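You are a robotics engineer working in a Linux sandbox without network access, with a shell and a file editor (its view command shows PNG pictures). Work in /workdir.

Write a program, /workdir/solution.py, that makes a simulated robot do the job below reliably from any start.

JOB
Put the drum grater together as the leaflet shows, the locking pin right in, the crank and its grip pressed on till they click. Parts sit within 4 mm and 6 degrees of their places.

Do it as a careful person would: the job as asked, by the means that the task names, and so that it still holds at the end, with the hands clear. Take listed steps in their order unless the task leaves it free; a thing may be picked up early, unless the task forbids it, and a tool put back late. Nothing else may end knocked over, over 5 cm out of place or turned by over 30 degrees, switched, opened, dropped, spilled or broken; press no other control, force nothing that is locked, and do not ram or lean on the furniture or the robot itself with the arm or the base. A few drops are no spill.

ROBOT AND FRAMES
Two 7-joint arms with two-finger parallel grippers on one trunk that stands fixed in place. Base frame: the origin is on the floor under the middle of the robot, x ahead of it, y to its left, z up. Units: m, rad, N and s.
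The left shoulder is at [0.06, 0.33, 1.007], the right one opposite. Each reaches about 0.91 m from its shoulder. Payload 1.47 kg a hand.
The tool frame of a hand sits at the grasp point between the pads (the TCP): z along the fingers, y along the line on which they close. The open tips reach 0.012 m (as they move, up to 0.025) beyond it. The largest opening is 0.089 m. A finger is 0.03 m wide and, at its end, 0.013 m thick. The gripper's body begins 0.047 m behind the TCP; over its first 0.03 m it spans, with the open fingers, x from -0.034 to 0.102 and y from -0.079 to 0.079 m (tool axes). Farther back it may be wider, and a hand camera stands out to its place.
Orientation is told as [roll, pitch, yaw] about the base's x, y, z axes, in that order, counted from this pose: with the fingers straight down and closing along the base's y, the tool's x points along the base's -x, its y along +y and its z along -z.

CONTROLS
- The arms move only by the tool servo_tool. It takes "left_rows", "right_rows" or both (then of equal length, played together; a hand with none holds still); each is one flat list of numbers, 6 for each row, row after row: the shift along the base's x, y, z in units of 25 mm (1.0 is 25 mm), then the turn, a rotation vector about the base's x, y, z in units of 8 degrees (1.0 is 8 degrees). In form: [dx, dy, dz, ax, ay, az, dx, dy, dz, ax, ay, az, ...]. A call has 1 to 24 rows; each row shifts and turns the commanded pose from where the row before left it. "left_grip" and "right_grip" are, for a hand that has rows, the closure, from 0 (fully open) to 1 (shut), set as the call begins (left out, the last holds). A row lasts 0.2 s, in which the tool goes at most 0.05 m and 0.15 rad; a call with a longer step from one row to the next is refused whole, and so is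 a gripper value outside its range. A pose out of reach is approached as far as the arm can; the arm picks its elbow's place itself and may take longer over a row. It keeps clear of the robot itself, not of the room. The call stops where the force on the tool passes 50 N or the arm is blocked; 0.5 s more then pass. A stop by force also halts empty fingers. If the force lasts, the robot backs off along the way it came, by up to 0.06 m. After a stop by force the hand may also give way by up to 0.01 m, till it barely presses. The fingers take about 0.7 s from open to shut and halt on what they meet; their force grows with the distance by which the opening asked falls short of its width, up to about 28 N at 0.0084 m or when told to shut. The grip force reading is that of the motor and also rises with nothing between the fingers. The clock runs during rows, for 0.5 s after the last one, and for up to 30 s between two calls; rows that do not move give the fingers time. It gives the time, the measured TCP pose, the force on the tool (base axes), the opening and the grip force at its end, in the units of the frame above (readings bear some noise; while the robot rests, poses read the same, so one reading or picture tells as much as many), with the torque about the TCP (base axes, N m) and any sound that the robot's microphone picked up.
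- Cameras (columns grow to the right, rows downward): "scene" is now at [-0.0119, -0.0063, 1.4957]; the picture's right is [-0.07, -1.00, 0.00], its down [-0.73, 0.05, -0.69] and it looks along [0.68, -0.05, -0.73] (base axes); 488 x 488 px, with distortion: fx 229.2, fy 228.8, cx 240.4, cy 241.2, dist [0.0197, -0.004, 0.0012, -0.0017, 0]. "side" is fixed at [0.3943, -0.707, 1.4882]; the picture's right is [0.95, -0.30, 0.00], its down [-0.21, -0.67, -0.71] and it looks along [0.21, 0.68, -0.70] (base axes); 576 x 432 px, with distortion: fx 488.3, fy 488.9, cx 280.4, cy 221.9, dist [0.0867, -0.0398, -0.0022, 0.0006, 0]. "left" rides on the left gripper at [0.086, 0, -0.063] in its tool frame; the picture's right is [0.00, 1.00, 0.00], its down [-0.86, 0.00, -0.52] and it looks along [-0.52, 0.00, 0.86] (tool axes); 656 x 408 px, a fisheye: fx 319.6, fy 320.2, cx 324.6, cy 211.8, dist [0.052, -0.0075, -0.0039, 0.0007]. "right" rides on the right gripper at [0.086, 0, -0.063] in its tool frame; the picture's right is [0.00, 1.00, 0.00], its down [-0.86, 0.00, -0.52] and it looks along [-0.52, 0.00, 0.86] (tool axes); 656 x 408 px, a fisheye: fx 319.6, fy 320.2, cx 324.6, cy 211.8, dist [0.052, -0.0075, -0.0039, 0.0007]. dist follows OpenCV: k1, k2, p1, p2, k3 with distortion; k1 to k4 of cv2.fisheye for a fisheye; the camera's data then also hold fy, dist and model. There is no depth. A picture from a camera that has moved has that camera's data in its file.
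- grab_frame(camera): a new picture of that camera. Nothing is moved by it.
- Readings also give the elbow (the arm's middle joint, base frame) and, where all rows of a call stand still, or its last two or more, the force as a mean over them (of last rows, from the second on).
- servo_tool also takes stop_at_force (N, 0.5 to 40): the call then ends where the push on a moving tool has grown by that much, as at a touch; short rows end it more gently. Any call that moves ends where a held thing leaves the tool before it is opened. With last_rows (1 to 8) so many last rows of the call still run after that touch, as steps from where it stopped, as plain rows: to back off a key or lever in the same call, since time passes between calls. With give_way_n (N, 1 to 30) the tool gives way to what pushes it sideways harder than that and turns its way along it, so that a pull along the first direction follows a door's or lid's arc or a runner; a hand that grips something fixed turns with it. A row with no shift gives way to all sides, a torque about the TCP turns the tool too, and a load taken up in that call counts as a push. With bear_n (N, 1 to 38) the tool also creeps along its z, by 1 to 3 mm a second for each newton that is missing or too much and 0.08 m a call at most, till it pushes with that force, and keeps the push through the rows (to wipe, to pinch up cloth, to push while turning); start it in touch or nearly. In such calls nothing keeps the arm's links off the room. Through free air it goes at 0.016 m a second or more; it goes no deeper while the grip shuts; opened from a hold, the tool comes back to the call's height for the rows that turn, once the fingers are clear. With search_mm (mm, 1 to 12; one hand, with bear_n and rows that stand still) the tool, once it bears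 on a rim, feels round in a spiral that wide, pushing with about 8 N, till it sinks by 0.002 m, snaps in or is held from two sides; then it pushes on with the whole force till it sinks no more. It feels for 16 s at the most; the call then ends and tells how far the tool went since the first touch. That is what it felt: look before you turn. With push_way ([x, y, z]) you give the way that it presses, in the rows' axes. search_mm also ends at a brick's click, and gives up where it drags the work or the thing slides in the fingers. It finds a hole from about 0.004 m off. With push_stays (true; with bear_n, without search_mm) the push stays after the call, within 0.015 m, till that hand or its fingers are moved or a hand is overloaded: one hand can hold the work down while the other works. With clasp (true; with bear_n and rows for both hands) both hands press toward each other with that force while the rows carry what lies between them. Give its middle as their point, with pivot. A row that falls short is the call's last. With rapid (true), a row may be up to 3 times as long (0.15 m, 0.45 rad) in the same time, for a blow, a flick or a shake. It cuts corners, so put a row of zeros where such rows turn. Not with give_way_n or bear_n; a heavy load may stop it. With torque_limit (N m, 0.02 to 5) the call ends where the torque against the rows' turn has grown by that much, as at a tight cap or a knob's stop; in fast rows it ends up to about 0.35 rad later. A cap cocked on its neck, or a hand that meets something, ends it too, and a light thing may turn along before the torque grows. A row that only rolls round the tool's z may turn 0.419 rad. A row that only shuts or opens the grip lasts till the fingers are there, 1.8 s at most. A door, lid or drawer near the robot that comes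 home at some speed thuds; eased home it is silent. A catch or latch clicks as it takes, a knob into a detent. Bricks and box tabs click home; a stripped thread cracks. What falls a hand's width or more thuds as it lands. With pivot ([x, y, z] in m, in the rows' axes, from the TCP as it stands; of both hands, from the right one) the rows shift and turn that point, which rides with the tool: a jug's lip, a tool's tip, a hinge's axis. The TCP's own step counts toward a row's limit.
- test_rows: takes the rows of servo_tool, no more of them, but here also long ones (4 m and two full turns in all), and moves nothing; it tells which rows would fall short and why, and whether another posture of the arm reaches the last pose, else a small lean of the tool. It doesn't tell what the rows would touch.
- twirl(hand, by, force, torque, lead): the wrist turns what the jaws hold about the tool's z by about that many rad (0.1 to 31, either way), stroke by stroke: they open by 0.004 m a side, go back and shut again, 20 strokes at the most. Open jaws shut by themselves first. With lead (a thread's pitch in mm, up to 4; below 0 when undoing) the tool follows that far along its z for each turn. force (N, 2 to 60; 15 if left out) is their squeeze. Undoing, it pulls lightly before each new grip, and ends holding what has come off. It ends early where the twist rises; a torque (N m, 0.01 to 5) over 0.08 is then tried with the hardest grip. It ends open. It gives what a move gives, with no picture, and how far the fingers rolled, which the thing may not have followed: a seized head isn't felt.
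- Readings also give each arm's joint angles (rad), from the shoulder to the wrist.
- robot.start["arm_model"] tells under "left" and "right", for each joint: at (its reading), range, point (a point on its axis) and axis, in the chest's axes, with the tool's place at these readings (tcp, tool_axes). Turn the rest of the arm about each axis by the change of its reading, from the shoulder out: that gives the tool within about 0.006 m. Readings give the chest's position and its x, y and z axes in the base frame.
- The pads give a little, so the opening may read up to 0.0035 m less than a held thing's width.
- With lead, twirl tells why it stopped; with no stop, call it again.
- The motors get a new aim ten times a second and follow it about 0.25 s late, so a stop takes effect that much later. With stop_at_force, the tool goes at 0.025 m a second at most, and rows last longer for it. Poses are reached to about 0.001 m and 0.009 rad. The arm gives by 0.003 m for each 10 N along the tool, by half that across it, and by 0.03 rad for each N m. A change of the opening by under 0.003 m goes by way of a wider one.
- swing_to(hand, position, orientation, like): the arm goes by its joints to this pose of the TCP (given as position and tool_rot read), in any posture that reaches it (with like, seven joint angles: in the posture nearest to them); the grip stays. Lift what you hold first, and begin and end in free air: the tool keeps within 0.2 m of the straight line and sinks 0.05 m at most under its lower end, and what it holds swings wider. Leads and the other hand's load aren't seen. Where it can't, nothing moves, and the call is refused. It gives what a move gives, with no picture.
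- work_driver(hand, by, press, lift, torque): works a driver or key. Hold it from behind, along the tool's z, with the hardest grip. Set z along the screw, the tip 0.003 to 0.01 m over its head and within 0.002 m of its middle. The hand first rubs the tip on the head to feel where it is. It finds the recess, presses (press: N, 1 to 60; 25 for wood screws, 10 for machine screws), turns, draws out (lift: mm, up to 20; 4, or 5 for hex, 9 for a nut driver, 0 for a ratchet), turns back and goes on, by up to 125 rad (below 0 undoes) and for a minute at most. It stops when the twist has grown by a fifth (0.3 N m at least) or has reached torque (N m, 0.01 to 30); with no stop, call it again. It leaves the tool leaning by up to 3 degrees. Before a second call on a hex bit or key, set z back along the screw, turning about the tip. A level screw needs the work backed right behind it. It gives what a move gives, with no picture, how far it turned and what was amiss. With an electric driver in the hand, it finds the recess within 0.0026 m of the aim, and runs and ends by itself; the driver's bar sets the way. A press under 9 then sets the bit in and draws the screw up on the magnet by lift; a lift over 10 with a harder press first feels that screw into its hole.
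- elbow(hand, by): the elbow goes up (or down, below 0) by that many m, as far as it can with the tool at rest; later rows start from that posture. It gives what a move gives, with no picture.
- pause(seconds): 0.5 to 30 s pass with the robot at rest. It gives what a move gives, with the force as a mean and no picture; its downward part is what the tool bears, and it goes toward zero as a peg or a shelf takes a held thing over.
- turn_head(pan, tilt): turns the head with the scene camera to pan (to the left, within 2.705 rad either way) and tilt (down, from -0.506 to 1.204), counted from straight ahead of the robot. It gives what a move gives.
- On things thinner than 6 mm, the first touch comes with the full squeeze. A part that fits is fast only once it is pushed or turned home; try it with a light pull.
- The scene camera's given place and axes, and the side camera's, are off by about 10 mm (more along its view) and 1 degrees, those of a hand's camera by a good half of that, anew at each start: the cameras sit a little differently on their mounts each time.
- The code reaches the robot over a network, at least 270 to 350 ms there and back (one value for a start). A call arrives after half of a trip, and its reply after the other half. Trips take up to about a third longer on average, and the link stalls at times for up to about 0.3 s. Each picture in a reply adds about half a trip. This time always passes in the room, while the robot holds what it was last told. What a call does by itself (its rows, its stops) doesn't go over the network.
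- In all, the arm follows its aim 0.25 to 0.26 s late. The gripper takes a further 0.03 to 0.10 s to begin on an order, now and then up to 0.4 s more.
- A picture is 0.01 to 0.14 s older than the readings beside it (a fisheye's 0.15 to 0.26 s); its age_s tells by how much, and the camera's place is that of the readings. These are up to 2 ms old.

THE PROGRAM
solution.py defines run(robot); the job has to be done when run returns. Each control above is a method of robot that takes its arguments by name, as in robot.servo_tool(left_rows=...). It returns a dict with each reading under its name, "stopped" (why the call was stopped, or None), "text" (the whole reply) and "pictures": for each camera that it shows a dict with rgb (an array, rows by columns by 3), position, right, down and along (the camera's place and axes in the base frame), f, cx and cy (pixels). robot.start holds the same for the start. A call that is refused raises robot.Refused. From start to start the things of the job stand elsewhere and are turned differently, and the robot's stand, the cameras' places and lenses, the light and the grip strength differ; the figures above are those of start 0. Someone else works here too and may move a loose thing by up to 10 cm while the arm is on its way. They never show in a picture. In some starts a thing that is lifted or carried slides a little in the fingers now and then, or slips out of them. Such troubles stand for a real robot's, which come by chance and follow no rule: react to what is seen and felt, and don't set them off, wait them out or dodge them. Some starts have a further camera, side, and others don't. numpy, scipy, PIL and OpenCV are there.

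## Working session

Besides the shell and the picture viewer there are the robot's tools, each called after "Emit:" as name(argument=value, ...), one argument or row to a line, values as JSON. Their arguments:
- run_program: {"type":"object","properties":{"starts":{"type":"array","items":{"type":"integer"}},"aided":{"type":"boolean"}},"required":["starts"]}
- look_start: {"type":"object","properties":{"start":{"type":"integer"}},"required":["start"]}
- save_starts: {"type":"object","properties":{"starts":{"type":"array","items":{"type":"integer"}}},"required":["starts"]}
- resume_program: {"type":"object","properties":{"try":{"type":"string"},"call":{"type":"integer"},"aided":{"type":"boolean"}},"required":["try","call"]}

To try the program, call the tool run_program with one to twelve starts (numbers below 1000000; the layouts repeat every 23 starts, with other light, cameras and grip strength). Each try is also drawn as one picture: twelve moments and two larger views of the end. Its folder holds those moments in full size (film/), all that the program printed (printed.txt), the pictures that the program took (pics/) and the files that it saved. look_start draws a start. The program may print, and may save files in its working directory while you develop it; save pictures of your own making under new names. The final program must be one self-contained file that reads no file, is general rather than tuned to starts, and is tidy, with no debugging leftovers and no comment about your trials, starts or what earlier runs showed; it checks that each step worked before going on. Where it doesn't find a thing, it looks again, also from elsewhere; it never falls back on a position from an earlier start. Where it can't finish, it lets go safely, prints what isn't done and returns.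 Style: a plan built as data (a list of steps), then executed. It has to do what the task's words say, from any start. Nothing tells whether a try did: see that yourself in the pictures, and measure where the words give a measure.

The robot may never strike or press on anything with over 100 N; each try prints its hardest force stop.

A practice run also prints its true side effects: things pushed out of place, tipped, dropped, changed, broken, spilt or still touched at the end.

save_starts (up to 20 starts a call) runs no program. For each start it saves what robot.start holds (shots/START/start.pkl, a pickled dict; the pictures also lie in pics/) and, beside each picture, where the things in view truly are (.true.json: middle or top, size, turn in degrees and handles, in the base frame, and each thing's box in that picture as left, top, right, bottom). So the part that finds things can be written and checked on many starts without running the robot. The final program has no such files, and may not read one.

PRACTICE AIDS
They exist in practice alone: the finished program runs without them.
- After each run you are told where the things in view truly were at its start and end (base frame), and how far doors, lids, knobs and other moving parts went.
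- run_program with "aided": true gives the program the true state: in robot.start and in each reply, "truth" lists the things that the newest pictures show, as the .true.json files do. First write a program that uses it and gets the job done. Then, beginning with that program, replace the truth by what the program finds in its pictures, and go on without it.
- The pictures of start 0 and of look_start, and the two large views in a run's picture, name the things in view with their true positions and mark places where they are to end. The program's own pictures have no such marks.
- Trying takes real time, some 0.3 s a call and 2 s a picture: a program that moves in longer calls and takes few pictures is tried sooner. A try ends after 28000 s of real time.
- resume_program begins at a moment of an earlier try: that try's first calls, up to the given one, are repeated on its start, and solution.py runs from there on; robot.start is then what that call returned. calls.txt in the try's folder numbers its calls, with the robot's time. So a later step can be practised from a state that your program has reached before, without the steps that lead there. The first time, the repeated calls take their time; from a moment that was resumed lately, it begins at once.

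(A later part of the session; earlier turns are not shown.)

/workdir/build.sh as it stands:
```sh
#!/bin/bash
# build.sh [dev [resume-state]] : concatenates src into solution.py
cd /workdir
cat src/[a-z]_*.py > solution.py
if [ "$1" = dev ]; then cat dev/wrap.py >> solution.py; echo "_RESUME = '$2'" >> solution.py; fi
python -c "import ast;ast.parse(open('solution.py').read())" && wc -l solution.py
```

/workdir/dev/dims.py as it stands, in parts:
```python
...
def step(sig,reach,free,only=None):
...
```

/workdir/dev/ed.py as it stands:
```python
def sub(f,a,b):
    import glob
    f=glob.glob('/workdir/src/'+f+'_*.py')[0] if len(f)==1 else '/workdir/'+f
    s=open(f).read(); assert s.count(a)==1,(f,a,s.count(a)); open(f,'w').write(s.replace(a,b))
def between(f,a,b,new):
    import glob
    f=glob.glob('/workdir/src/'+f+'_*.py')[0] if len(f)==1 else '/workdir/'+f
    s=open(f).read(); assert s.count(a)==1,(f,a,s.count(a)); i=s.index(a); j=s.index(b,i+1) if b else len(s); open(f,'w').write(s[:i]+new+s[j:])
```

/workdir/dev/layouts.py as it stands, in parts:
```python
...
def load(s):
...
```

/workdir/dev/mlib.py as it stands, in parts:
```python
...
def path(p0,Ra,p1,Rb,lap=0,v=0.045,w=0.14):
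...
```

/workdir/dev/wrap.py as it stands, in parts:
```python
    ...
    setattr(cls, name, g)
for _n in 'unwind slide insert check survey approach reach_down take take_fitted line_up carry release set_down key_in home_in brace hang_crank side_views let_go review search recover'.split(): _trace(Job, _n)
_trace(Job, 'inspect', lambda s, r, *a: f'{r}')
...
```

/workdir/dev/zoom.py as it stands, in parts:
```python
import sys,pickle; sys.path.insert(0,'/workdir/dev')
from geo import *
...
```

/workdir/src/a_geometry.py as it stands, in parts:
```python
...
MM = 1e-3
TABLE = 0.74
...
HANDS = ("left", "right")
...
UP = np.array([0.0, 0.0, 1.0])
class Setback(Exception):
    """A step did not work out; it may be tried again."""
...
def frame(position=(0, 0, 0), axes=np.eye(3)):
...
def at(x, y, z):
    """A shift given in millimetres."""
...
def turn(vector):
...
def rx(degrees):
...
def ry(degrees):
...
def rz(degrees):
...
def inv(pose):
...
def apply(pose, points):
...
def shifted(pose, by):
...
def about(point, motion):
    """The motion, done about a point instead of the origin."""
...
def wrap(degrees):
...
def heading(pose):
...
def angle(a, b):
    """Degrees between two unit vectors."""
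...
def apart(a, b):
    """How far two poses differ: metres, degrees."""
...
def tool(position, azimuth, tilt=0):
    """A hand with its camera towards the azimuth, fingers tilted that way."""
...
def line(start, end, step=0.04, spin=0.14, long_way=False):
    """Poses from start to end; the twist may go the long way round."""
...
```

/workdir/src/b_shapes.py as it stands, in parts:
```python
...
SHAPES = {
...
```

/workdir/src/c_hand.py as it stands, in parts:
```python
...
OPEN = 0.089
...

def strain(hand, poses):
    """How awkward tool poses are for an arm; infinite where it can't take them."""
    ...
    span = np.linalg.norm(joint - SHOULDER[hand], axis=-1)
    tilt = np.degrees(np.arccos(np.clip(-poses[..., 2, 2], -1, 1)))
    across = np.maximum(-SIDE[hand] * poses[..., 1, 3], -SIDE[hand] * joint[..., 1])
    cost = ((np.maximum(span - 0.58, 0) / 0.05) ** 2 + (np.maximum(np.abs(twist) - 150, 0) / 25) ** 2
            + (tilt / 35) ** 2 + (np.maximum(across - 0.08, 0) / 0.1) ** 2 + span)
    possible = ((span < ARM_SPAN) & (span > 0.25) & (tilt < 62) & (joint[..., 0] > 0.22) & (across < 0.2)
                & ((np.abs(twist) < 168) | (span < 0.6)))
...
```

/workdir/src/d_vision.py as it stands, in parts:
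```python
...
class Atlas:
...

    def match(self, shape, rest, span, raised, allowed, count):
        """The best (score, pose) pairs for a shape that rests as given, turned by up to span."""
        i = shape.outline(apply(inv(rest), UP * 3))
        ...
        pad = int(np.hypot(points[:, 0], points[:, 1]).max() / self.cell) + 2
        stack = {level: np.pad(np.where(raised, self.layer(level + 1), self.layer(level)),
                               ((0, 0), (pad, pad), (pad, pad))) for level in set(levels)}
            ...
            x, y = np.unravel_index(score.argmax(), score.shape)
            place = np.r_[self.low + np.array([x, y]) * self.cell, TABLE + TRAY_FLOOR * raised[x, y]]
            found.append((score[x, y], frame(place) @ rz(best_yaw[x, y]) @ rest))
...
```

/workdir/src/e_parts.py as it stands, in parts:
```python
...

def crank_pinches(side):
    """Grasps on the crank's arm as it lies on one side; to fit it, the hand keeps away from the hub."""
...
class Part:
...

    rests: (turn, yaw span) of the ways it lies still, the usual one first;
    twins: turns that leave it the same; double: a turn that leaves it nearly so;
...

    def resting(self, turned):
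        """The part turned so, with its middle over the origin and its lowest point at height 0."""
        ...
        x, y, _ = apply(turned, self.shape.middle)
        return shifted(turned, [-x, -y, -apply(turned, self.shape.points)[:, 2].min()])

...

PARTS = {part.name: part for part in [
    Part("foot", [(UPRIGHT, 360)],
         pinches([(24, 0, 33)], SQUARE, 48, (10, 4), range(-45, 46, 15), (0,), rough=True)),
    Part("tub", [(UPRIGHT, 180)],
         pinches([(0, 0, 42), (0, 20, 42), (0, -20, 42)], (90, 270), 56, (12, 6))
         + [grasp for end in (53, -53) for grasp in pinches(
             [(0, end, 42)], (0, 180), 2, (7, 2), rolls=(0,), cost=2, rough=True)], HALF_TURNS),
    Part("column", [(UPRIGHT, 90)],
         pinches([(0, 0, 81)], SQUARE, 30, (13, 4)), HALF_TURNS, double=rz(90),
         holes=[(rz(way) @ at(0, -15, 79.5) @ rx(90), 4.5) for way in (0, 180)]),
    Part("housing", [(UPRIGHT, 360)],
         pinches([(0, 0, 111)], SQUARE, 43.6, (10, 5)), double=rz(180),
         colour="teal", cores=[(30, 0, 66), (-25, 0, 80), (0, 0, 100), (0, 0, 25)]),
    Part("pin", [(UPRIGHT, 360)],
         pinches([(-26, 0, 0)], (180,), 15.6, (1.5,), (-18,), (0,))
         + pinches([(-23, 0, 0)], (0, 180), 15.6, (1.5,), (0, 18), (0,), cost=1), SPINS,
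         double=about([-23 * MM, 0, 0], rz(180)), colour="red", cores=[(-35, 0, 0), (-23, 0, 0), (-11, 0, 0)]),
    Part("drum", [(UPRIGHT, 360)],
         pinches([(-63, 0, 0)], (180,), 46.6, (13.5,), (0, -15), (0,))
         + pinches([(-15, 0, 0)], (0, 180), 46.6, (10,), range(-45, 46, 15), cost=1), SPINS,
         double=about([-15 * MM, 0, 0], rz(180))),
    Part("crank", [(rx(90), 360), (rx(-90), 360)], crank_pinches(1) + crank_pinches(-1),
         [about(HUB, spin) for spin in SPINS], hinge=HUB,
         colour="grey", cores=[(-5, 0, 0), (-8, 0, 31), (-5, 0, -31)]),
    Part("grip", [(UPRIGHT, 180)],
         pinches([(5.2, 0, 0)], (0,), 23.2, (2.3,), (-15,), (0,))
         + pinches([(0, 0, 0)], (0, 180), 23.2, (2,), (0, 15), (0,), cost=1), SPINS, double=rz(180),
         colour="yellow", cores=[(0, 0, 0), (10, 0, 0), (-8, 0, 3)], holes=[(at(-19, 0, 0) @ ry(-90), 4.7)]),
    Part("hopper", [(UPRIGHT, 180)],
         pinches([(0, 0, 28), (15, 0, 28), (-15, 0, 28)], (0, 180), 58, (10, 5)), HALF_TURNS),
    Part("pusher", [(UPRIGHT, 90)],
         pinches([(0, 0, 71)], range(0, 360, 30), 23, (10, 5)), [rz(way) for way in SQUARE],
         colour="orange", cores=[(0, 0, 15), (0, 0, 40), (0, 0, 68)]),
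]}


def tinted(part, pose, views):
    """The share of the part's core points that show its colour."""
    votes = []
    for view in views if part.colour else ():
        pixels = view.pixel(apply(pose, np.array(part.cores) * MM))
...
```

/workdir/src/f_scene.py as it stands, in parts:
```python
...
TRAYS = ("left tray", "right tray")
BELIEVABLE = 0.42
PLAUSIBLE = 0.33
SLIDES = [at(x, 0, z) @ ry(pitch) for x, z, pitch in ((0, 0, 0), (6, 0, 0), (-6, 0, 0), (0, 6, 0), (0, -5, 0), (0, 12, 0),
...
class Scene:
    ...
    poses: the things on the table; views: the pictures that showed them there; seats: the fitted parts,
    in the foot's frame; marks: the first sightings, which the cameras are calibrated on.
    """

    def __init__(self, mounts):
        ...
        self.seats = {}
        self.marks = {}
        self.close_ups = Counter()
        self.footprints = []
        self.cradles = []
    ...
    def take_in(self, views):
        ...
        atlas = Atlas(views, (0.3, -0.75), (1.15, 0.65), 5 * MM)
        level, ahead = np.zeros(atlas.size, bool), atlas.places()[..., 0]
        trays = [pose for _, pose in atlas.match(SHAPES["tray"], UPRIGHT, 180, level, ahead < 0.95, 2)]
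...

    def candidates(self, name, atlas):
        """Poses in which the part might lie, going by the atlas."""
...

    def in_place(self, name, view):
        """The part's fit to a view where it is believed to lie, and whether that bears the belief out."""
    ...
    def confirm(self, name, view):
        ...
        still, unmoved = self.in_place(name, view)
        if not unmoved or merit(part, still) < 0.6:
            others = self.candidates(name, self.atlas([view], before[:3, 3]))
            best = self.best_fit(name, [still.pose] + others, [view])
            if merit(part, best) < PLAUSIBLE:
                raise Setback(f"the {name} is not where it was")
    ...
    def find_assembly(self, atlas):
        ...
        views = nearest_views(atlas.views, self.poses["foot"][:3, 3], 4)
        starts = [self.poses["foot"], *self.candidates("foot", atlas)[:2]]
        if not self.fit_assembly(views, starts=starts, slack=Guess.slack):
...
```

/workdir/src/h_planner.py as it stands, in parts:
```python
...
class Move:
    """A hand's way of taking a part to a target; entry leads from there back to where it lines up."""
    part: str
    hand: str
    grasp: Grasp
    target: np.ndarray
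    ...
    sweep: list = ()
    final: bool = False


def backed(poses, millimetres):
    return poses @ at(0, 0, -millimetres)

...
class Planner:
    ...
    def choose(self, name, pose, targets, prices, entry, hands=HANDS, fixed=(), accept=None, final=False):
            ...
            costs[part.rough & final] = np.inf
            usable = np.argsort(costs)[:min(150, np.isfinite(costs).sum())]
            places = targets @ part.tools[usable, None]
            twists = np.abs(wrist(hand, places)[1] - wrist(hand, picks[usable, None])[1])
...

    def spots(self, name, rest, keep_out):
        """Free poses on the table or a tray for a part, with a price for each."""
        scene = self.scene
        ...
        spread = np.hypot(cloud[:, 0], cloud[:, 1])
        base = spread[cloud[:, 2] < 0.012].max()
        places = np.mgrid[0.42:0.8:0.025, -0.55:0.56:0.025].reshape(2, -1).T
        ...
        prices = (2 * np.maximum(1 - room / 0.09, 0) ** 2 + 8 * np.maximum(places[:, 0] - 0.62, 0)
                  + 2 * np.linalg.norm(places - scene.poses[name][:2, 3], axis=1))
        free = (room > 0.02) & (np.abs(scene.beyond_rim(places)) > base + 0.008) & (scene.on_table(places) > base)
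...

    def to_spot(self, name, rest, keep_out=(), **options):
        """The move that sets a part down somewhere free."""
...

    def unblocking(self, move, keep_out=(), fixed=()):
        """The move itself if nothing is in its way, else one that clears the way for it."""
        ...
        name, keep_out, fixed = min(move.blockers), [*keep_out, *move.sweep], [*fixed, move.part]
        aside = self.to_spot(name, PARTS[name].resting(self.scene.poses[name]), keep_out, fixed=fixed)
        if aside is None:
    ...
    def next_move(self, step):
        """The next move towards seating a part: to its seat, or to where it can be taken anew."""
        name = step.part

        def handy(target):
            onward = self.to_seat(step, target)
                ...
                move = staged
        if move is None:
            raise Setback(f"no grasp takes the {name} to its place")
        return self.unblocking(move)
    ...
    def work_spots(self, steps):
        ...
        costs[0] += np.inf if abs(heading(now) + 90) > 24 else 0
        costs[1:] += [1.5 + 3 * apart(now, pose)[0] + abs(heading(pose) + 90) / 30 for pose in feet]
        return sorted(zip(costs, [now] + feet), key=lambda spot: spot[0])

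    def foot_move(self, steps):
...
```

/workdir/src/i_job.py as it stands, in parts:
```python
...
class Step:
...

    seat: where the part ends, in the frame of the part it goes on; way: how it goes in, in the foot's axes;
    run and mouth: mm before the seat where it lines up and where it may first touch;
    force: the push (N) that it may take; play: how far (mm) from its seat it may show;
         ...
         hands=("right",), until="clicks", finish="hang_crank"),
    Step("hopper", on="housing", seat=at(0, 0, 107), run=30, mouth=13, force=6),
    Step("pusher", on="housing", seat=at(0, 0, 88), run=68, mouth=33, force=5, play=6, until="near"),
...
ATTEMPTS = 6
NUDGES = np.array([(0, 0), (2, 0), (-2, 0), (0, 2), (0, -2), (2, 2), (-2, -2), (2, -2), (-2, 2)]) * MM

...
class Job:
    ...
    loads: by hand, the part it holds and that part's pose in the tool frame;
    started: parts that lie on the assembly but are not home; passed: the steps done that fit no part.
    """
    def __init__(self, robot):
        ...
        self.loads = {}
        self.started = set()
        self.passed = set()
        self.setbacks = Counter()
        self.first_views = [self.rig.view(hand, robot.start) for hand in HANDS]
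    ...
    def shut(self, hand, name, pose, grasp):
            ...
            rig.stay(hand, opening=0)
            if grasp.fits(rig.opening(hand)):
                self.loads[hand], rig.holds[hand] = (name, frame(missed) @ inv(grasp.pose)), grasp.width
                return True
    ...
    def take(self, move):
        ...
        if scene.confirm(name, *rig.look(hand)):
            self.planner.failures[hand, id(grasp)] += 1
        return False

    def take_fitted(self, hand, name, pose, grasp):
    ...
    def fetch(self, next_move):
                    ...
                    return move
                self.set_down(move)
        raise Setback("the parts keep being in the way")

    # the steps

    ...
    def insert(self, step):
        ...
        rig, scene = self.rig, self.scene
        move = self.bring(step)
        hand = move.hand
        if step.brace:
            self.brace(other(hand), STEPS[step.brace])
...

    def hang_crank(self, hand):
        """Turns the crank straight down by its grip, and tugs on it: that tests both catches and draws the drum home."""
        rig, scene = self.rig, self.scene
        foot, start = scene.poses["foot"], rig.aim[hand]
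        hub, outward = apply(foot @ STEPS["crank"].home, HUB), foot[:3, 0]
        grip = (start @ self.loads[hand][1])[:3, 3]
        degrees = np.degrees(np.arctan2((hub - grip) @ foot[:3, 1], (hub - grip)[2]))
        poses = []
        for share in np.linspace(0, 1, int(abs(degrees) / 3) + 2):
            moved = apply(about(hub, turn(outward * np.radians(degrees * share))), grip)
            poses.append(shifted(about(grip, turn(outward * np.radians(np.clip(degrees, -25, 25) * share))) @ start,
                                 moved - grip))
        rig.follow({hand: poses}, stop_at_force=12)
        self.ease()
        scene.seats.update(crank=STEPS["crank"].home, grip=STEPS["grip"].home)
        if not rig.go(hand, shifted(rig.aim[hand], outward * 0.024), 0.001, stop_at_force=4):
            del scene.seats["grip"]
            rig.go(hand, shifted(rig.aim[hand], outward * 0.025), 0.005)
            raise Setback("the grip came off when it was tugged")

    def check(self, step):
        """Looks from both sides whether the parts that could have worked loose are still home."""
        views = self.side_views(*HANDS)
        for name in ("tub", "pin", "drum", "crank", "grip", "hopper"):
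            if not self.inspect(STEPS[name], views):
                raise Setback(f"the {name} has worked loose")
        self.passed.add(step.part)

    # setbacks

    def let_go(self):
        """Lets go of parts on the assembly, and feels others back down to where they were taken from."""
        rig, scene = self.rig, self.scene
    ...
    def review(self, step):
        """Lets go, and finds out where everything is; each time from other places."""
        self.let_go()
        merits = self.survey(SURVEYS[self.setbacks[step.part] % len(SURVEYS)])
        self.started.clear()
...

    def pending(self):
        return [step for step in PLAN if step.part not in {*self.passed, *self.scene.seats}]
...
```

View /workdir/pics/a.png

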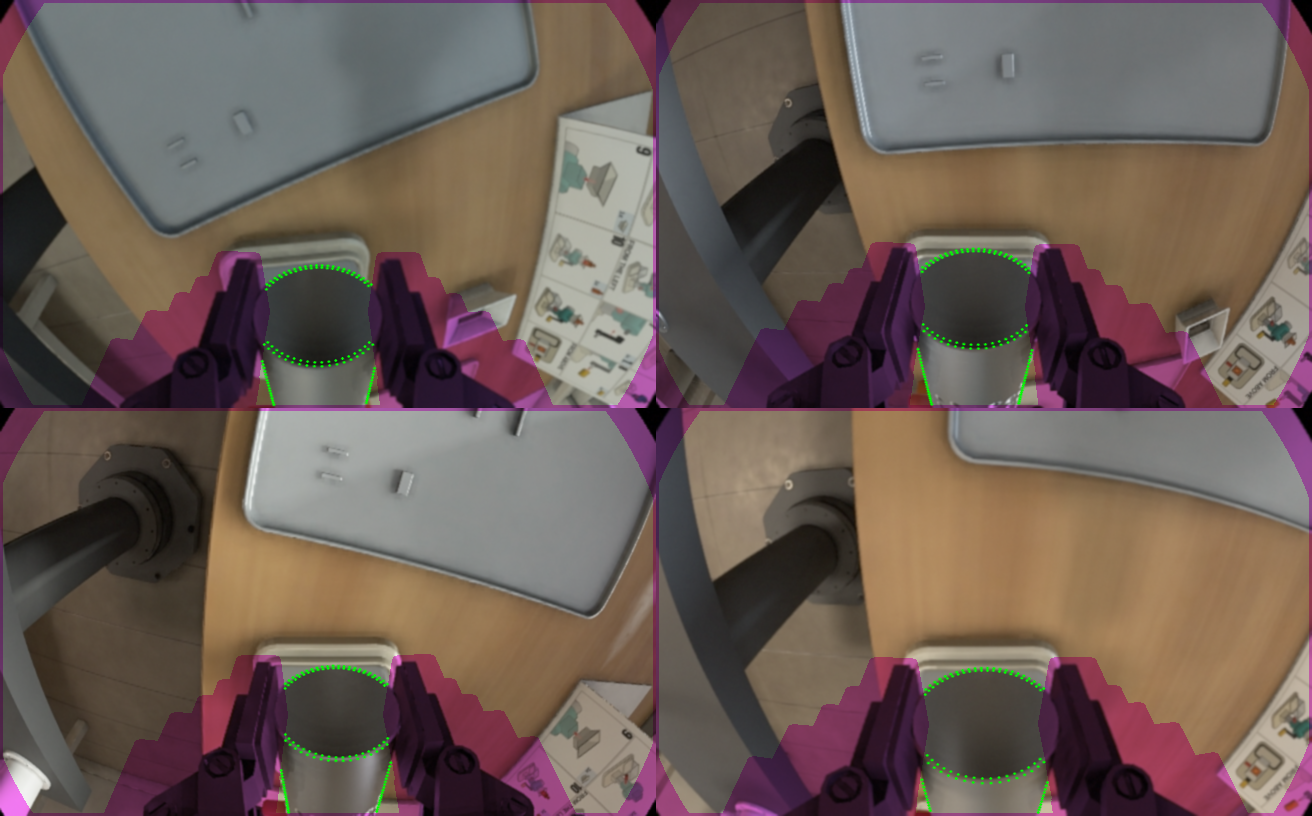

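```bash
cd /workdir; cp -r src /tmp/src_before_falls; cat > /tmp/p1.py <<'E'
import sys; sys.path.insert(0,'/workdir/dev')
from ed import *
# ---- parts
sub('e','''def crank_pinches(side):''','''def rough_pinches(axis, width, bites, *spots):
    """Grasps from all round that close along one of the part's axes, to take it up after a fall."""
    across = {"x": rz(90), "y": np.eye(4), "z": rx(90)}[axis]
    return [grasp for spot in spots for grasp in pinches(
        [(0, 0, 0)], (0, 180), width, bites, rolls=(0,), place=at(*spot) @ across, cost=2, rough=True)]


def crank_pinches(side):''')
between('e','''    rests: (turn, yaw span) of the ways''','''    def resting(self''','''    rests, falls: (turn, yaw span) of the ways it lies as laid out, and may lie after a fall;
    stages: turns in which to let go of a fallen part that one move can't stand up;
    twins: turns that leave it the same; doubles: turns that leave it nearly so;
    cores: inner points that show its colour; holes: (frame, radius) of its dark spots;
    hinge: the point that it swings about once it is fitted.
    """
    name: str
    rests: list
    grasps: list
    twins: list = field(default_factory=lambda: [np.eye(4)])
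    doubles: list = ()
    falls: list = ()
    stages: list = ()
    colour: str = None
    cores: tuple = ()
    holes: tuple = ()
    hinge: np.ndarray = None

    def __post_init__(self):
        self.shape = SHAPES[self.name]
        self.rests, self.falls = ([(self.resting(turned), span) for turned, span in ways]
                                  for ways in (self.rests, self.falls))

''')
between('e','''PARTS = {part.name''','''def tinted(''','''PARTS = {part.name: part for part in [
    Part("foot", [(UPRIGHT, 360)],
         pinches([(24, 0, 33)], SQUARE, 48, (10, 4), range(-45, 46, 15), (0,), rough=True)),
    Part("tub", [(UPRIGHT, 180)],
         pinches([(0, 0, 42), (0, 20, 42), (0, -20, 42)], (90, 270), 56, (12, 6))
         + rough_pinches("y", 2, (7, 2), (0, 53, 42), (0, -53, 42))
         + rough_pinches("x", 55, (8,), *itertools.product([0], (38, -38), (38, 12)))
         + rough_pinches("z", 50, (8,), *itertools.product((16, -16), (40, -40), [25])),
         HALF_TURNS, falls=[(ry(92), 360), (rx(180), 180), (rx(92), 360)], stages=[ry(30), ry(-30), rx(92), rx(-92)]),
    Part("column", [(UPRIGHT, 90)],
         pinches([(0, 0, 81)], SQUARE, 30, (13, 4, 0)),
         HALF_TURNS, [rz(90), at(0, 0, 96) @ rx(180), at(0, 0, 96) @ rx(180) @ rz(90)], [(ry(90), 180)],
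         holes=[(rz(way) @ at(0, -15, 79.5) @ rx(90), 4.5) for way in (0, 180)]),
    Part("housing", [(UPRIGHT, 360)],
         pinches([(0, 0, 111)], SQUARE, 43.6, (10, 5)),
         doubles=[rz(180), at(0, 0, 133) @ rx(180), at(0, 0, 133) @ ry(180)],
         falls=[(rx(84), 360), (rx(96), 360), (ry(90), 360)],
         colour="teal", cores=[(30, 0, 66), (-25, 0, 80), (0, 0, 100), (0, 0, 25)]),
    Part("pin", [(UPRIGHT, 360)],
         pinches([(-26, 0, 0)], (180,), 15.6, (1.5,), (-18,), (0,))
         + pinches([(-23, 0, 0)], (0, 180), 15.6, (1.5,), (0, 18), (0,), cost=1),
         SPINS, [at(-46, 0, 0) @ rz(180)], colour="red", cores=[(-35, 0, 0), (-23, 0, 0), (-11, 0, 0)]),
    Part("drum", [(UPRIGHT, 360)],
         pinches([(-63, 0, 0)], (180,), 46.6, (13.5,), (0, -15), (0,))
         + pinches([(-15, 0, 0)], (0, 180), 46.6, (10,), range(-45, 46, 15), cost=1)
         + rough_pinches("y", 46.6, (8,), (15, 0, 0)),
         SPINS, [at(-30, 0, 0) @ rz(180)], [(rz(180) @ ry(-90), 0)]),
    Part("crank", [(rx(90), 360), (rx(-90), 360)],
         crank_pinches(1) + crank_pinches(-1)
         + rough_pinches("z", 23.4, (0, -3), (-20, 0, 31)) + rough_pinches("z", 7.4, (0, -2), (17, 0, -31)),
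         [about(HUB, spin) for spin in SPINS], falls=[(ry(-79), 360), (ry(107), 360)], hinge=HUB,
         colour="grey", cores=[(-5, 0, 0), (-8, 0, 31), (-5, 0, -31)]),
    Part("grip", [(UPRIGHT, 180)],
         pinches([(5.2, 0, 0)], (0,), 23.2, (2.3,), (-15,), (0,))
         + pinches([(0, 0, 0)], (0, 180), 23.2, (2,), (0, 15), (0,), cost=1)
         + rough_pinches("y", 23.2, (0, -2), (10, 0, 0), (-10, 0, 0)),
         SPINS, [rz(180)], [(rz(180) @ ry(-90), 0)],
         colour="yellow", cores=[(0, 0, 0), (10, 0, 0), (-8, 0, 3)], holes=[(at(-19, 0, 0) @ ry(-90), 4.7)]),
    Part("hopper", [(UPRIGHT, 180)],
         pinches([(0, 0, 28), (15, 0, 28), (-15, 0, 28)], (0, 180), 58, (10, 5))
         + rough_pinches("y", 53.5, (6,), (12, 0, 6), (-12, 0, 6))
         + rough_pinches("x", 53.4, (8,), *itertools.product([0], (15, -15), (0, -5))),
         HALF_TURNS, falls=[(rx(180), 180), (rx(94.6), 360)], stages=[ry(75), ry(-75), rx(30), rx(-30)]),
    Part("pusher", [(UPRIGHT, 90)],
         pinches([(0, 0, 71)], range(0, 360, 30), 23, (10, 5)), [rz(way) for way in SQUARE], falls=[(ry(90), 360)],
         colour="orange", cores=[(0, 0, 15), (0, 0, 40), (0, 0, 68)]),
]}


''')
# ---- atlas levels
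sub('d','''    def match(self, shape, rest, span, raised, allowed, count):
        """The best (score, pose) pairs for a shape that rests as given, turned by up to span."""''',
'''    def match(self, shape, rest, span, floors, allowed, count):
        """The best (score, pose) pairs for a shape that rests as given, turned by up to span; floors: in layers."""''')
sub('d','''np.pad(np.where(raised, self.layer(level + 1), self.layer(level)),''','''np.pad(sum(self.layer(level + floor) * (floors == floor) for floor in np.unique(floors)),''')
sub('d','TRAY_FLOOR * raised[x, y]]','self.LAYER * floors[x, y]]')
sub('f','np.zeros(atlas.size, bool), atlas','np.zeros(atlas.size, int), atlas')
sub('f','''BELIEVABLE = 0.42
''','''SURE = 0.6
BELIEVABLE = 0.42
''')
sub('f','''    in the foot's frame; marks: the first sightings, which the cameras are calibrated on.
''','''    in the foot's frame; marks: the first sightings, which the cameras are calibrated on;
    handled: the parts that may no longer lie the way they were laid out.
''')
sub('f','''        self.marks = {}
        self.close''','''        self.marks = {}
        self.handled = set()
        self.close''')
between('f','''    def candidates(self, name, atlas):''','''    def in_place(''','''    def candidates(self, name, atlas, rests):
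        """Poses in which the part might lie in one of these ways, going by the atlas."""
        part, places = PARTS[name], np.dstack([atlas.places(), np.zeros(atlas.size)])
        local = apply(inv(self.poses["leaflet"]), places)
        allowed = (local[..., 0] < 0) | (np.abs(local[..., 1]) > 0.21)
        floors = (self.beyond_rim(places[..., :2]) < 0).astype(int)
        on_foot = np.all(np.abs(apply(inv(self.poses["foot"]), places)[..., :2]) < [0.1, 0.065], -1)
        if name in self.handled:
            floors[on_foot] = 4
        elif name != "foot":
            allowed &= ~on_foot
        found = []
        for rest, span in rests:
            near_colour = True
            if part.colour:
                height = np.mean(apply(rest, np.array(part.cores) * MM)[:, 2])
                painted = (atlas.painted(part.colour, TABLE + height) > 0.45).astype(np.uint8)
                near_colour = cv2.dilate(painted, np.ones((int(2 * part.shape.radius / atlas.cell),) * 2)) > 0
            found += [pose for score, pose in atlas.match(part.shape, rest, span, floors, allowed & near_colour, 6)
                      if score > 0]
        return found

    def best_fit(self, name, poses, views):
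        """The best of these poses once fitted, with the part's doubles ruled in or out."""
        part = PARTS[name]

        def fitted(guesses, blurs):
            for guess in guesses:
                fit([guess], blurs)
            return guesses

        guesses = [Guess(part.shape, pose, nearest_views(views, apply(pose, part.shape.middle))) for pose in poses]
        guesses = sorted(fitted(guesses, (4, 2.5, 1.5, 1)), key=lambda guess: -merit(part, guess))
        if not guesses:
            return Guess(part.shape, None, [])
        leaning = [replace(guess, pose=shifted(guess.pose, UP * lift), slack=(20, 20, 5, 6, 6, 20))
                   for guess in guesses[:3] for lift in (0, 7 * MM) if name in self.handled]
        best = max(guesses[:1] + fitted(leaning, (5, 4, 3, 2, 1.3, 1)),
                   key=lambda guess: merit(part, guess) + 0.04 * (guess is guesses[0]))
        doubles = [best.pose @ turned for turned in part.doubles]
        doubles = [pose for pose in doubles if abs(part.bottom(pose) - part.bottom(best.pose)) < 5 * MM and pose[2, 2] > -0.7]
        if not doubles:
            return best
        return max(fitted([replace(best, pose=pose) for pose in (best.pose, *doubles)], (2, 1.3, 0.9, 0.9)),
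                   key=lambda guess: guess.evidence + hollowness(part, guess.pose, guess.views))

    def search(self, name, atlas, poses):
        """The best fit of a loose part, at these poses or elsewhere: as laid out, or else as it may have fallen."""
        part = PARTS[name]
        best = self.best_fit(name, poses + self.candidates(name, atlas, part.rests), atlas.views)
        if name in self.handled or merit(part, best) < BELIEVABLE or (self.marks and merit(part, best) < SURE):
            fallen = self.best_fit(name, self.candidates(name, atlas, part.falls), atlas.views)
            if merit(part, fallen) > merit(part, best) + 0.08 * (name not in self.handled):
                self.handled.add(name)
                return fallen
        return best

    def find(self, name, atlas):
        """Searches the atlas for a loose part, and gives the merit of what it finds."""
        best = self.search(name, atlas, [self.poses.pop(name)] if name in self.poses else [])
        if merit(PARTS[name], best) < BELIEVABLE:
            return 0
        self.poses[name], self.views[name] = best.pose, atlas.views
        return merit(PARTS[name], best)

''')
sub('f','''        if not unmoved or merit(part, still) < 0.6:
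            others = self.candidates(name, self.atlas([view], before[:3, 3]))
            best = self.best_fit(name, [still.pose] + others, [view])
''','''        if not unmoved or merit(part, still) < SURE:
            best = self.search(name, self.atlas([view], before[:3, 3]), [still.pose])
''')
sub('f','''*self.candidates("foot", atlas)[:2]]''','''*self.candidates("foot", atlas, PARTS["foot"].rests)[:2]]''')
sub('e','''    def resting(self, turned):''','''    def bottom(self, pose):
        return apply(pose, self.shape.points)[:, 2].min()

    def resting(self, turned):''')
sub('e','-apply(turned, self.shape.points)[:, 2].min()])','-self.bottom(turned)])')
# ---- planner
sub('h','''    """A hand's way of taking a part to a target; entry leads from there back to where it lines up."""''',
'''    """A hand's way of taking a part to a target; entry leads from there back to where it lines up.

    final: the target is the part's seat; tips: the part will tip over from there into a rest.
    """''')
sub('h','''    final: bool = False


def backed''','''    final: bool = False
    tips: bool = False


def backed''')
sub('h','''            usable = np.argsort(costs)[:min(150, np.isfinite(costs).sum())]
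''','''            outlook = costs + tilt_cost(targets[:, 2, :3] @ part.tools[:, :3, 2].T).min(0)
            usable = np.argsort(outlook)[:min(150, np.isfinite(outlook).sum())]
''')
sub('c','''def strain(hand, poses):''','''def tilt_cost(rise):
    """How awkward it is to tilt a hand, given how much its fingers point up."""
    tilt = np.degrees(np.arccos(np.clip(-rise, -1, 1)))
    return np.where(tilt < 62, (tilt / 35) ** 2, np.inf)


def strain(hand, poses):''')
sub('c','''    tilt = np.degrees(np.arccos(np.clip(-poses[..., 2, 2], -1, 1)))
''','')
sub('c','+ (tilt / 35) ** 2 + (np.maximum(across','+ tilt_cost(poses[..., 2, 2]) + (np.maximum(across')
sub('c','(span > 0.25) & (tilt < 62) & ','(span > 0.25) & ')
sub('h','''    def spots(self, name, rest, keep_out):
        """Free poses on the table or a tray for a part, with a price for each."""''','''    def spots(self, name, pose, rest, keep_out):
        """Free poses on the table or a tray for a part, with a price for each; what rolls is best kept on a tray."""''')
sub('h','''                  + 2 * np.linalg.norm(places - scene.poses[name][:2, 3], axis=1))''',
'''                  + 2 * np.linalg.norm(places - pose[:2, 3], axis=1)
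                  + 2 * (PARTS[name].twins is SPINS) * (scene.beyond_rim(places) > 0))''')
sub('h','''        base = spread[cloud[:, 2] < 0.012].max()''','''        base = spread[cloud[:, 2] < 0.012].max() + 0.03 * tips''')
sub('h','def spots(self, name, pose, rest, keep_out):','def spots(self, name, pose, rest, keep_out, tips):')
between('h','''    def to_spot(self''','''    def unblocking(''','''    def to_spot(self, name, pose, turned, keep_out=(), tips=False, **options):
        """The move that takes a part from this pose and sets it down somewhere free, turned so."""
        spots = self.spots(name, pose, PARTS[name].resting(turned), keep_out, tips)
        if not spots:
            return None
        targets, prices = (np.array(column) for column in zip(*spots))
        move = self.choose(name, pose, targets, prices, UP * 0.025, **options)
        return move and replace(move, tips=tips)

    def righting(self, name, pose):
        """The move that stands a fallen part up, or brings it a stage nearer to that."""
        part = PARTS[name]
        for turns, tips in (([rest for rest, _ in part.rests], False), (part.stages, True)):
            moves = [self.to_spot(name, pose, turned, tips=tips) for turned in turns
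                     if 20 < angle(turned[2, :3], pose[2, :3]) < 120]
            if any(moves):
                return min(filter(None, moves), key=lambda move: move.cost)
        return None

''')
sub('h','self.to_spot(name, PARTS[name].resting(self.scene.poses[name]), keep_out, fixed=fixed)','self.to_spot(name, self.scene.poses[name], self.scene.poses[name], keep_out, fixed=fixed)')
between('h','''        name = step.part

        def handy''','''        if move is None:
            raise Setback(f"no grasp''','''        name, pose = step.part, self.scene.poses[step.part]

        def handy(target):
            onward = self.to_seat(step, target)
            return onward is not None and onward.cost < 5

        move = self.to_seat(step, pose)
        if move is None or move.cost > 5 + 3 * bool(move.blockers):
            staged = self.to_spot(name, pose, PARTS[name].rests[0][0], accept=handy)
            if staged and (move is None or staged.cost + 2 < move.cost):
                move = staged
        move = (move or self.righting(name, pose)
                or self.to_spot(name, pose, pose, accept=lambda target: self.righting(name, target)))
''')
sub('h','''        costs[1:] += [1.5 + 3 * apart(now, pose)[0] + abs(heading(pose) + 90) / 30 for pose in feet]
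''','''        costs[1:] += [1.5 + 3 * apart(now, pose)[0] + abs(heading(pose) + 90) / 30 for pose in feet]
        costs += 10 * np.maximum(0.16 - scene.on_table([pose[:2, 3] for pose in [now] + feet]), 0)
''')
# ---- job
sub('i','''    Step("hopper", on="housing"''','''    Step("drum right in", "press", on="housing", seat=tool(np.array([-82.5, 0, 103]) * MM, 180), way=(1, 0, 0),
         run=22, mouth=14, force=5, hands=("left",)),
    Step("pin right in", "press", on="housing", seat=tool(np.array([0, -75.5, 34]) * MM, -90, -12), way=(0, 1, 0),
         run=20, mouth=14, force=5),
    Step("hopper", on="housing"''')
sub('i','''    seat: where the part ends, in the frame of the part it goes on; way: how it goes in, in the foot's axes;
''','''    seat: where the part (or the hand that presses) ends, in the frame of the part it goes on;
    way: how it goes in, in the foot's axes;
''')
sub('i','NUDGES = np.array([(0, 0), (2, 0), (-2, 0), (0, 2), (0, -2), (2, 2), (-2, -2), (2, -2), (-2, 2)]) * MM',
 'NUDGES = np.array([(0, 0), (0, 2), (2, 0), (-2, 0), (0, -2), (0, 4), (2, 2), (-2, 2), (2, -2), (-2, -2)]) * MM')
between('i','''    def hang_crank(''','''    def check(self''','''    def hang_crank(self, hand):
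        """Lets the grater spring back from the push, and turns the crank straight down by its grip."""
        rig, scene = self.rig, self.scene
        foot = scene.poses["foot"]
        hub, outward = apply(foot @ STEPS["crank"].home, HUB), foot[:3, 0]
        start = shifted(rig.aim[hand], outward * 5 * MM)
        grip = (start @ self.loads[hand][1])[:3, 3]
        degrees = np.degrees(np.arctan2((hub - grip) @ foot[:3, 1], (hub - grip)[2]))
        poses = line(rig.aim[hand], start, 0.002)
        for share in np.linspace(0, 1, int(abs(degrees) / 3) + 2):
            moved = apply(about(hub, turn(outward * np.radians(degrees * share))), grip)
            poses.append(shifted(about(grip, turn(outward * np.radians(np.clip(degrees, -25, 25) * share))) @ start,
                                 moved - grip))
        rig.follow({hand: poses}, stop_at_force=12)
        scene.seats.update({name: at(-3, 0, 0) @ STEPS[name].home for name in ("crank", "grip")})

    def press(self, step):
        """Pushes a fitted part the last bit of its way with the shut fingers."""
        rig, scene = self.rig, self.scene
        entry = -scene.way(step) * step.run * MM
        hand = min(step.hands, key=lambda each: strain(each, scene.seat(step)))
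        self.go_home(other(hand))
        self.travel({hand: shifted(scene.seat(step), entry + UP * 0.04)}, OPEN)
        goal = scene.sight_seat(step, *rig.look(hand), ())
        rig.stay(hand, opening=0)
        home = self.home_in(step, hand, goal, entry)
        rig.go(hand, shifted(goal, entry), 0.004)
        if not home:
            raise Setback("it would not go further in")
        self.passed.add(step.part)

''')
sub('i','''        move = self.bring(step)
        hand = move.hand
''','''        self.passed -= {later.part for later in PLAN[list(STEPS).index(step.part):]}
        move = self.bring(step)
        hand = move.hand
''')
sub('i','''                self.set_down(move)
        raise''','''                self.set_down(move)
                if move.tips:
                    self.survey(SURVEYS[0])
        raise''')
sub('i','''            if grasp.fits(rig.opening(hand)):
''','''            self.scene.handled |= {name} - {"foot"}
            if grasp.fits(rig.opening(hand)):
''')
sub('i','''            self.planner.failures[hand, id(grasp)] += 1
            raise Setback(f"the fingers did not get round''','''            self.planner.failures[hand, id(grasp)] += 1
            self.missed.add(name)
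            raise Setback(f"the fingers did not get round''')
sub('i','''    started: parts that lie on the assembly but are not home; passed: the steps done that fit no part.''',
'''    started: parts that lie on the assembly but are not home; missed: those that the fingers did not find there;
    passed: the steps done that fit no part.''')
sub('i','''        self.started = set()
        self.passed''','''        self.started = set()
        self.missed = set()
        self.passed''')
between('i','''        merits = self.survey(SURVEYS[self.setbacks''','''    def pending(''','''        for name in self.started:
            del scene.poses[name]
        self.started.clear()
        merits = self.survey(SURVEYS[self.setbacks[step.part] % len(SURVEYS)])
        doubtful = [STEPS[name] for name in (step.on, step.part) if name in PARTS and self.setbacks[step.part]
                    and (merits.get(name, 1) < (BELIEVABLE if name in self.missed else SURE)
                         or name in scene.seats and PARTS[name].hinge is not None)]
        views = self.side_views(*HANDS) if doubtful else []
        for each in doubtful:
            if each.on == "foot" or each.on in scene.seats:
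                self.inspect(each, views, merits.get(each.part, 0))

''')
sub('i','''each time from other places."""
''','''each time from other places."""
        scene = self.scene
''')
sub('dev/wrap.py',"'unwind slide insert check","'unwind press slide insert check")
E
python /tmp/p1.py && ./build.sh dev; python - <<'E'
import sys; sys.path.insert(0,'/workdir/dev')
from vis import *
for n in ('drum right in','pin right in'):
    T=STEPS[n].home; tip=tip_depth(0)
    print(n,tip, apply(T,np.array([[-.015,0,tip],[.015,0,tip]]))*1e3, T[:3,0])
print({n:len(p.grasps) for n,p in PARTS.items()})
E
```

```text
2163 solution.py
drum right in 0.022858639865002146 [[-43.5   0.  160.1]
 [-73.5   0.  160.1]] [-1.  0.  0.]
pin right in 0.022858639865002146 [[ 24.  -56.1  94.8]
 [ 24.  -85.4  88.5]] [ 0.  -1.  -0.2]
{'foot': 56, 'tub': 2016, 'column': 1440, 'housing': 960, 'pin': 5, 'drum': 120, 'crank': 392, 'grip': 197, 'hopper': 1728, 'pusher': 2880}
```

```bash
cd /workdir; python - <<'E'
import sys; sys.path.insert(0,'/workdir/dev')
from ed import *
sub('i','[-82.5, 0, 103]','[-82.5, 0, 99]'); sub('i','[0, -75.5, 34]','[0, -75.5, 31]')
E
ls /tmp/scene2*.pkl | head -3; cat > dev/t33.py <<'E'
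from vis import *
def show(m):
    P=S.poses[m.part]@m.grasp.pose; Q=m.target@m.grasp.pose
    f=lambda T:f'{np.degrees(np.arccos(-T[2,2])):.0f}'
    return f"{m.part[:3]}{'' if m.final else '*'}{'T' if m.tips else ''} {m.hand[0]} c{m.cost:.0f} {f(P)}>{f(Q)} up{np.round(m.target[2,:3],1)}"
rng=np.random.default_rng(int(sys.argv[1]))
for st in FITTINGS:
  if len(sys.argv)>2 and st.part not in sys.argv[2:]: continue
  part=PARTS[st.part]
  for rest,span in part.falls:
   for rep in range(3):
    s=rng.integers(23,46)
    poses,fp,cr,M=pickle.load(open(f'/tmp/scene{s}.pkl','rb')); S=Scene(M); S.poses,S.footprints,S.cradles=poses,fp,cr; PL=Planner(S); out=[]
    for k in range(8):
        m,path=PL.foot_move(FITTINGS)
        if m is None: break
        m=PL.unblocking(m); S.poses[m.part]=m.target
    for e in FITTINGS:
        if e is st: break
        S.seats[e.part]=e.home; del S.poses[e.part]
    tree=cKDTree(np.vstack([c[:,:2] for c in S.clouds(skip=[st.part]).values()]))
    while 1:
        p=np.r_[rng.uniform(.45,.8),rng.uniform(-.4,.4)]; X=frame([*p,S.floor(p)])@rz(rng.uniform(0,360)*(span>0))@rest
        if tree.query(apply(X,part.shape.cloud)[:,:2])[0].min()>0.012 and S.on_table([p])[0]>0.03: break
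    S.poses[st.part]=X; t=time.time()
    try:
        for k in range(6):
            m=PL.next_move(st); out.append(show(m)); S.poses[m.part]=m.target
            if m.tips and not any(angle(r[2,:3]*[1,s_,1],m.target[2,:3])<10 for r,_ in part.falls for s_ in (1,-1)):
                S.poses[m.part]=frame([*m.target[:2,3],S.floor(m.target[:2,3])])@rz(heading(m.target))@part.rests[0][0]
            if m.final: break
    except Setback as e: out.append('FAIL '+str(e))
    print(st.part,np.round(rest[2,:3],1),np.round(p*1e3),f'{time.time()-t:.0f}s',' | '.join(out),flush=True)
E
cd dev; (timeout 550 python t33.py 1 tub column housing drum > /tmp/o1.txt 2>&1 & timeout 550 python t33.py 2 crank grip hopper pusher > /tmp/o2.txt 2>&1; wait); cat /tmp/o1.txt /tmp/o2.txt
```

```text
/tmp/scene23.pkl
/tmp/scene24.pkl
/tmp/scene25.pkl
tub [-1.  0. -0.] [714.  31.] 2s tub*T l c8 45>45 up[ 0.  1. -0.] | tub r c5 47>45 up[0. 0. 1.]
tub [-1.  0. -0.] [674. 282.] 2s tub*T l c8 30>60 up[ 0. -1. -0.] | tub l c4 47>45 up[-0. -0.  1.]
tub [-1.  0. -0.] [744.   8.] 5s tub*T l c7 45>45 up[ 0. -1. -0.] | tub l c5 47>45 up[ 0. -0.  1.]
tub [ 0.  0. -1.] [ 714. -282.] 1s tub*T r c7 45>43 up[ 0.  1. -0.] | tub r c6 32>60 up[0. 0. 1.]
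tub [ 0.  0. -1.] [ 725. -247.] 1s tub*T r c7 45>43 up[ 0.  1. -0.] | tub*T r c15 39>53 up[-0.5  0.   0.9] | tub r c2 15>15 up[0. 0. 1.]
tub [ 0.  0. -1.] [ 692. -257.] 3s pus* r c3 15>15 up[ 0. -0.  1.] | tub*T r c7 45>43 up[ 0. -1. -0.] | tub* r c3 13>13 up[ 0. -1. -0.] | tub* r c12 34>61 up[0. 0. 1.] | tub r c2 15>15 up[0. 0. 1.]
tub [ 0.  1. -0.] [671. 248.] 1s tub* l c3 2>2 up[ 0.  1. -0.] | tub* l c12 48>46 up[0. 0. 1.] | tub l c1 0>0 up[0. 0. 1.]
tub [ 0.  1. -0.] [ 725. -164.] 0s tub r c5 47>45 up[0. 0. 1.]
tub [ 0.  1. -0.] [583. -95.] 0s tub l c4 47>45 up[-0.  0.  1.]
column [-1.  0.  0.] [ 664. -373.] 0s col r c7 30>60 up[0. 0. 1.]
column [-1.  0.  0.] [ 650. -273.] 2s col* r c3 0>0 up[-1.  0.  0.] | col* r c12 32>61 up[0. 0. 1.] | col r c1 0>0 up[0. 0. 1.]
column [-1.  0.  0.] [ 701. -179.] 1s FAIL no grasp takes the column to its place
housing [0.  1.  0.1] [ 781. -120.] 1s hou* r c6 54>30 up[0. 0. 1.] | hou r c2 15>15 up[0. 0. 1.]
housing [0.  1.  0.1] [ 750. -223.] 1s FAIL no grasp takes the housing to its place
housing [0.  1.  0.1] [742.  14.] 2s FAIL no grasp takes the housing to its place
housing [ 0.   1.  -0.1] [ 677. -105.] 3s FAIL no grasp takes the housing to its place
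housing [ 0.   1.  -0.1] [ 579. -199.] 2s FAIL no grasp takes the housing to its place
housing [ 0.   1.  -0.1] [777. -43.] 2s FAIL no grasp takes the housing to its place
housing [-1.  0.  0.] [ 732. -172.] 0s hou* l c12 46>46 up[0. 0. 1.] | hou l c2 0>0 up[0. 0. 1.]
housing [-1.  0.  0.] [ 785. -333.] 0s hou* r c6 45>45 up[0. 0. 1.] | hou r c2 0>0 up[0. 0. 1.]
housing [-1.  0.  0.] [761.   2.] 2s FAIL no grasp takes the housing to its place
drum [1. 0. 0.] [732.  85.] 1s dru* l c4 15>15 up[1. 0. 0.] | dru* l c9 30>60 up[0. 0. 1.] | dru l c2 0>0 up[0. 0. 1.]
drum [1. 0. 0.] [715. 165.] 9s dru* l c4 15>15 up[1. 0. 0.] | dru* l c9 30>60 up[0. 0. 1.] | dru l c2 0>0 up[0. 0. 1.]
drum [1. 0. 0.] [715. 338.] 0s dru* l c3 0>0 up[1. 0. 0.] | dru* l c9 30>60 up[0. 0. 1.] | dru l c2 0>0 up[0. 0. 1.]
crank [1.  0.  0.2] [554. 251.] 1s cra* l c7 46>45 up[0. 1. 0.] | cra r c2 15>5 up[ 0.   0.9 -0.3]
crank [1.  0.  0.2] [ 469. -180.] 18s hop* r c2 0>0 up[0. 0. 1.] | pus* r c1 0>0 up[ 0. -0.  1.] | cra* r c7 46>45 up[0. 1. 0.] | cra r c1 15>5 up[ 0.   0.9 -0.3]
crank [1.  0.  0.2] [689. -87.] 10s cra* l c5 19>19 up[1.  0.  0.2] | cra* r c9 46>45 up[0. 1. 0.] | cra r c2 15>5 up[ 0.   0.9 -0.3]
crank [-1.   0.  -0.3] [615. 155.] 1s cra* l c7 61>30 up[0. 1. 0.] | cra r c4 15>5 up[-0.   0.9 -0.3]
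crank [-1.   0.  -0.3] [740.  -2.] 30s cra* r c5 17>17 up[-1.   0.  -0.3] | cra* r c7 61>30 up[ 0. -1.  0.] | cra r c2 15>5 up[ 0.  -1.  -0.2]
crank [-1.   0.  -0.3] [610. 318.] 6s cra* l c7 61>30 up[ 0. -1.  0.] | FAIL no grasp takes the crank to its place
grip [1. 0. 0.] [791.  74.] 22s gri* l c5 30>30 up[1. 0. 0.] | gri* l c7 45>45 up[0. 0. 1.] | gri r c3 15>15 up[0. 0. 1.]
grip [1. 0. 0.] [626. 350.] 14s gri* l c3 0>0 up[1. 0. 0.] | gri* l c7 45>45 up[0. 0. 1.] | gri r c4 15>15 up[0. 0. 1.]
grip [1. 0. 0.] [684. 323.] 10s gri* l c3 0>0 up[1. 0. 0.] | gri* l c8 45>45 up[0. 0. 1.] | gri r c3 15>15 up[0. 0. 1.]
hopper [ 0.  0. -1.] [732. 259.] 1s hop*T l c9 60>45 up[1.  0.  0.3] | hop l c2 15>15 up[0. 0. 1.]
hopper [ 0.  0. -1.] [646. 171.] 6s hop*T l c10 60>45 up[1.  0.  0.3] | hop l c2 15>15 up[0. 0. 1.]
hopper [ 0.  0. -1.] [ 642. -169.] 12s hop* r c2 0>0 up[ 0.  0. -1.] | hop*T r c8 60>45 up[-1.   0.   0.3] | hop r c1 0>0 up[ 0. -0.  1.]
hopper [ 0.   1.  -0.1] [767. 137.] 6s hop* l c4 10>10 up[ 0.   1.  -0.1] | hop*T l c6 20>45 up[0.  0.5 0.9] | hop l c2 15>15 up[0. 0. 1.]
hopper [ 0.   1.  -0.1] [ 694. -330.] 5s hop*T r c6 20>45 up[0.  0.5 0.9] | hop r c2 15>15 up[0. 0. 1.]
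hopper [ 0.   1.  -0.1] [669. 154.] 10s hop*T l c6 35>30 up[0.  0.5 0.9] | hop l c3 15>15 up[ 0. -0.  1.]
pusher [-1.  0.  0.] [ 534. -277.] 0s pus r c5 45>45 up[0. 0. 1.]
pusher [-1.  0.  0.] [708. 306.] 1s pus* l c2 0>0 up[-1.  0.  0.] | pus l c5 30>60 up[0. 0. 1.]
pusher [-1.  0.  0.] [ 787. -389.] 1s pus* r c10 6>6 up[-1.  0.  0.] | pus r c5 30>60 up[0. 0. 1.]
```

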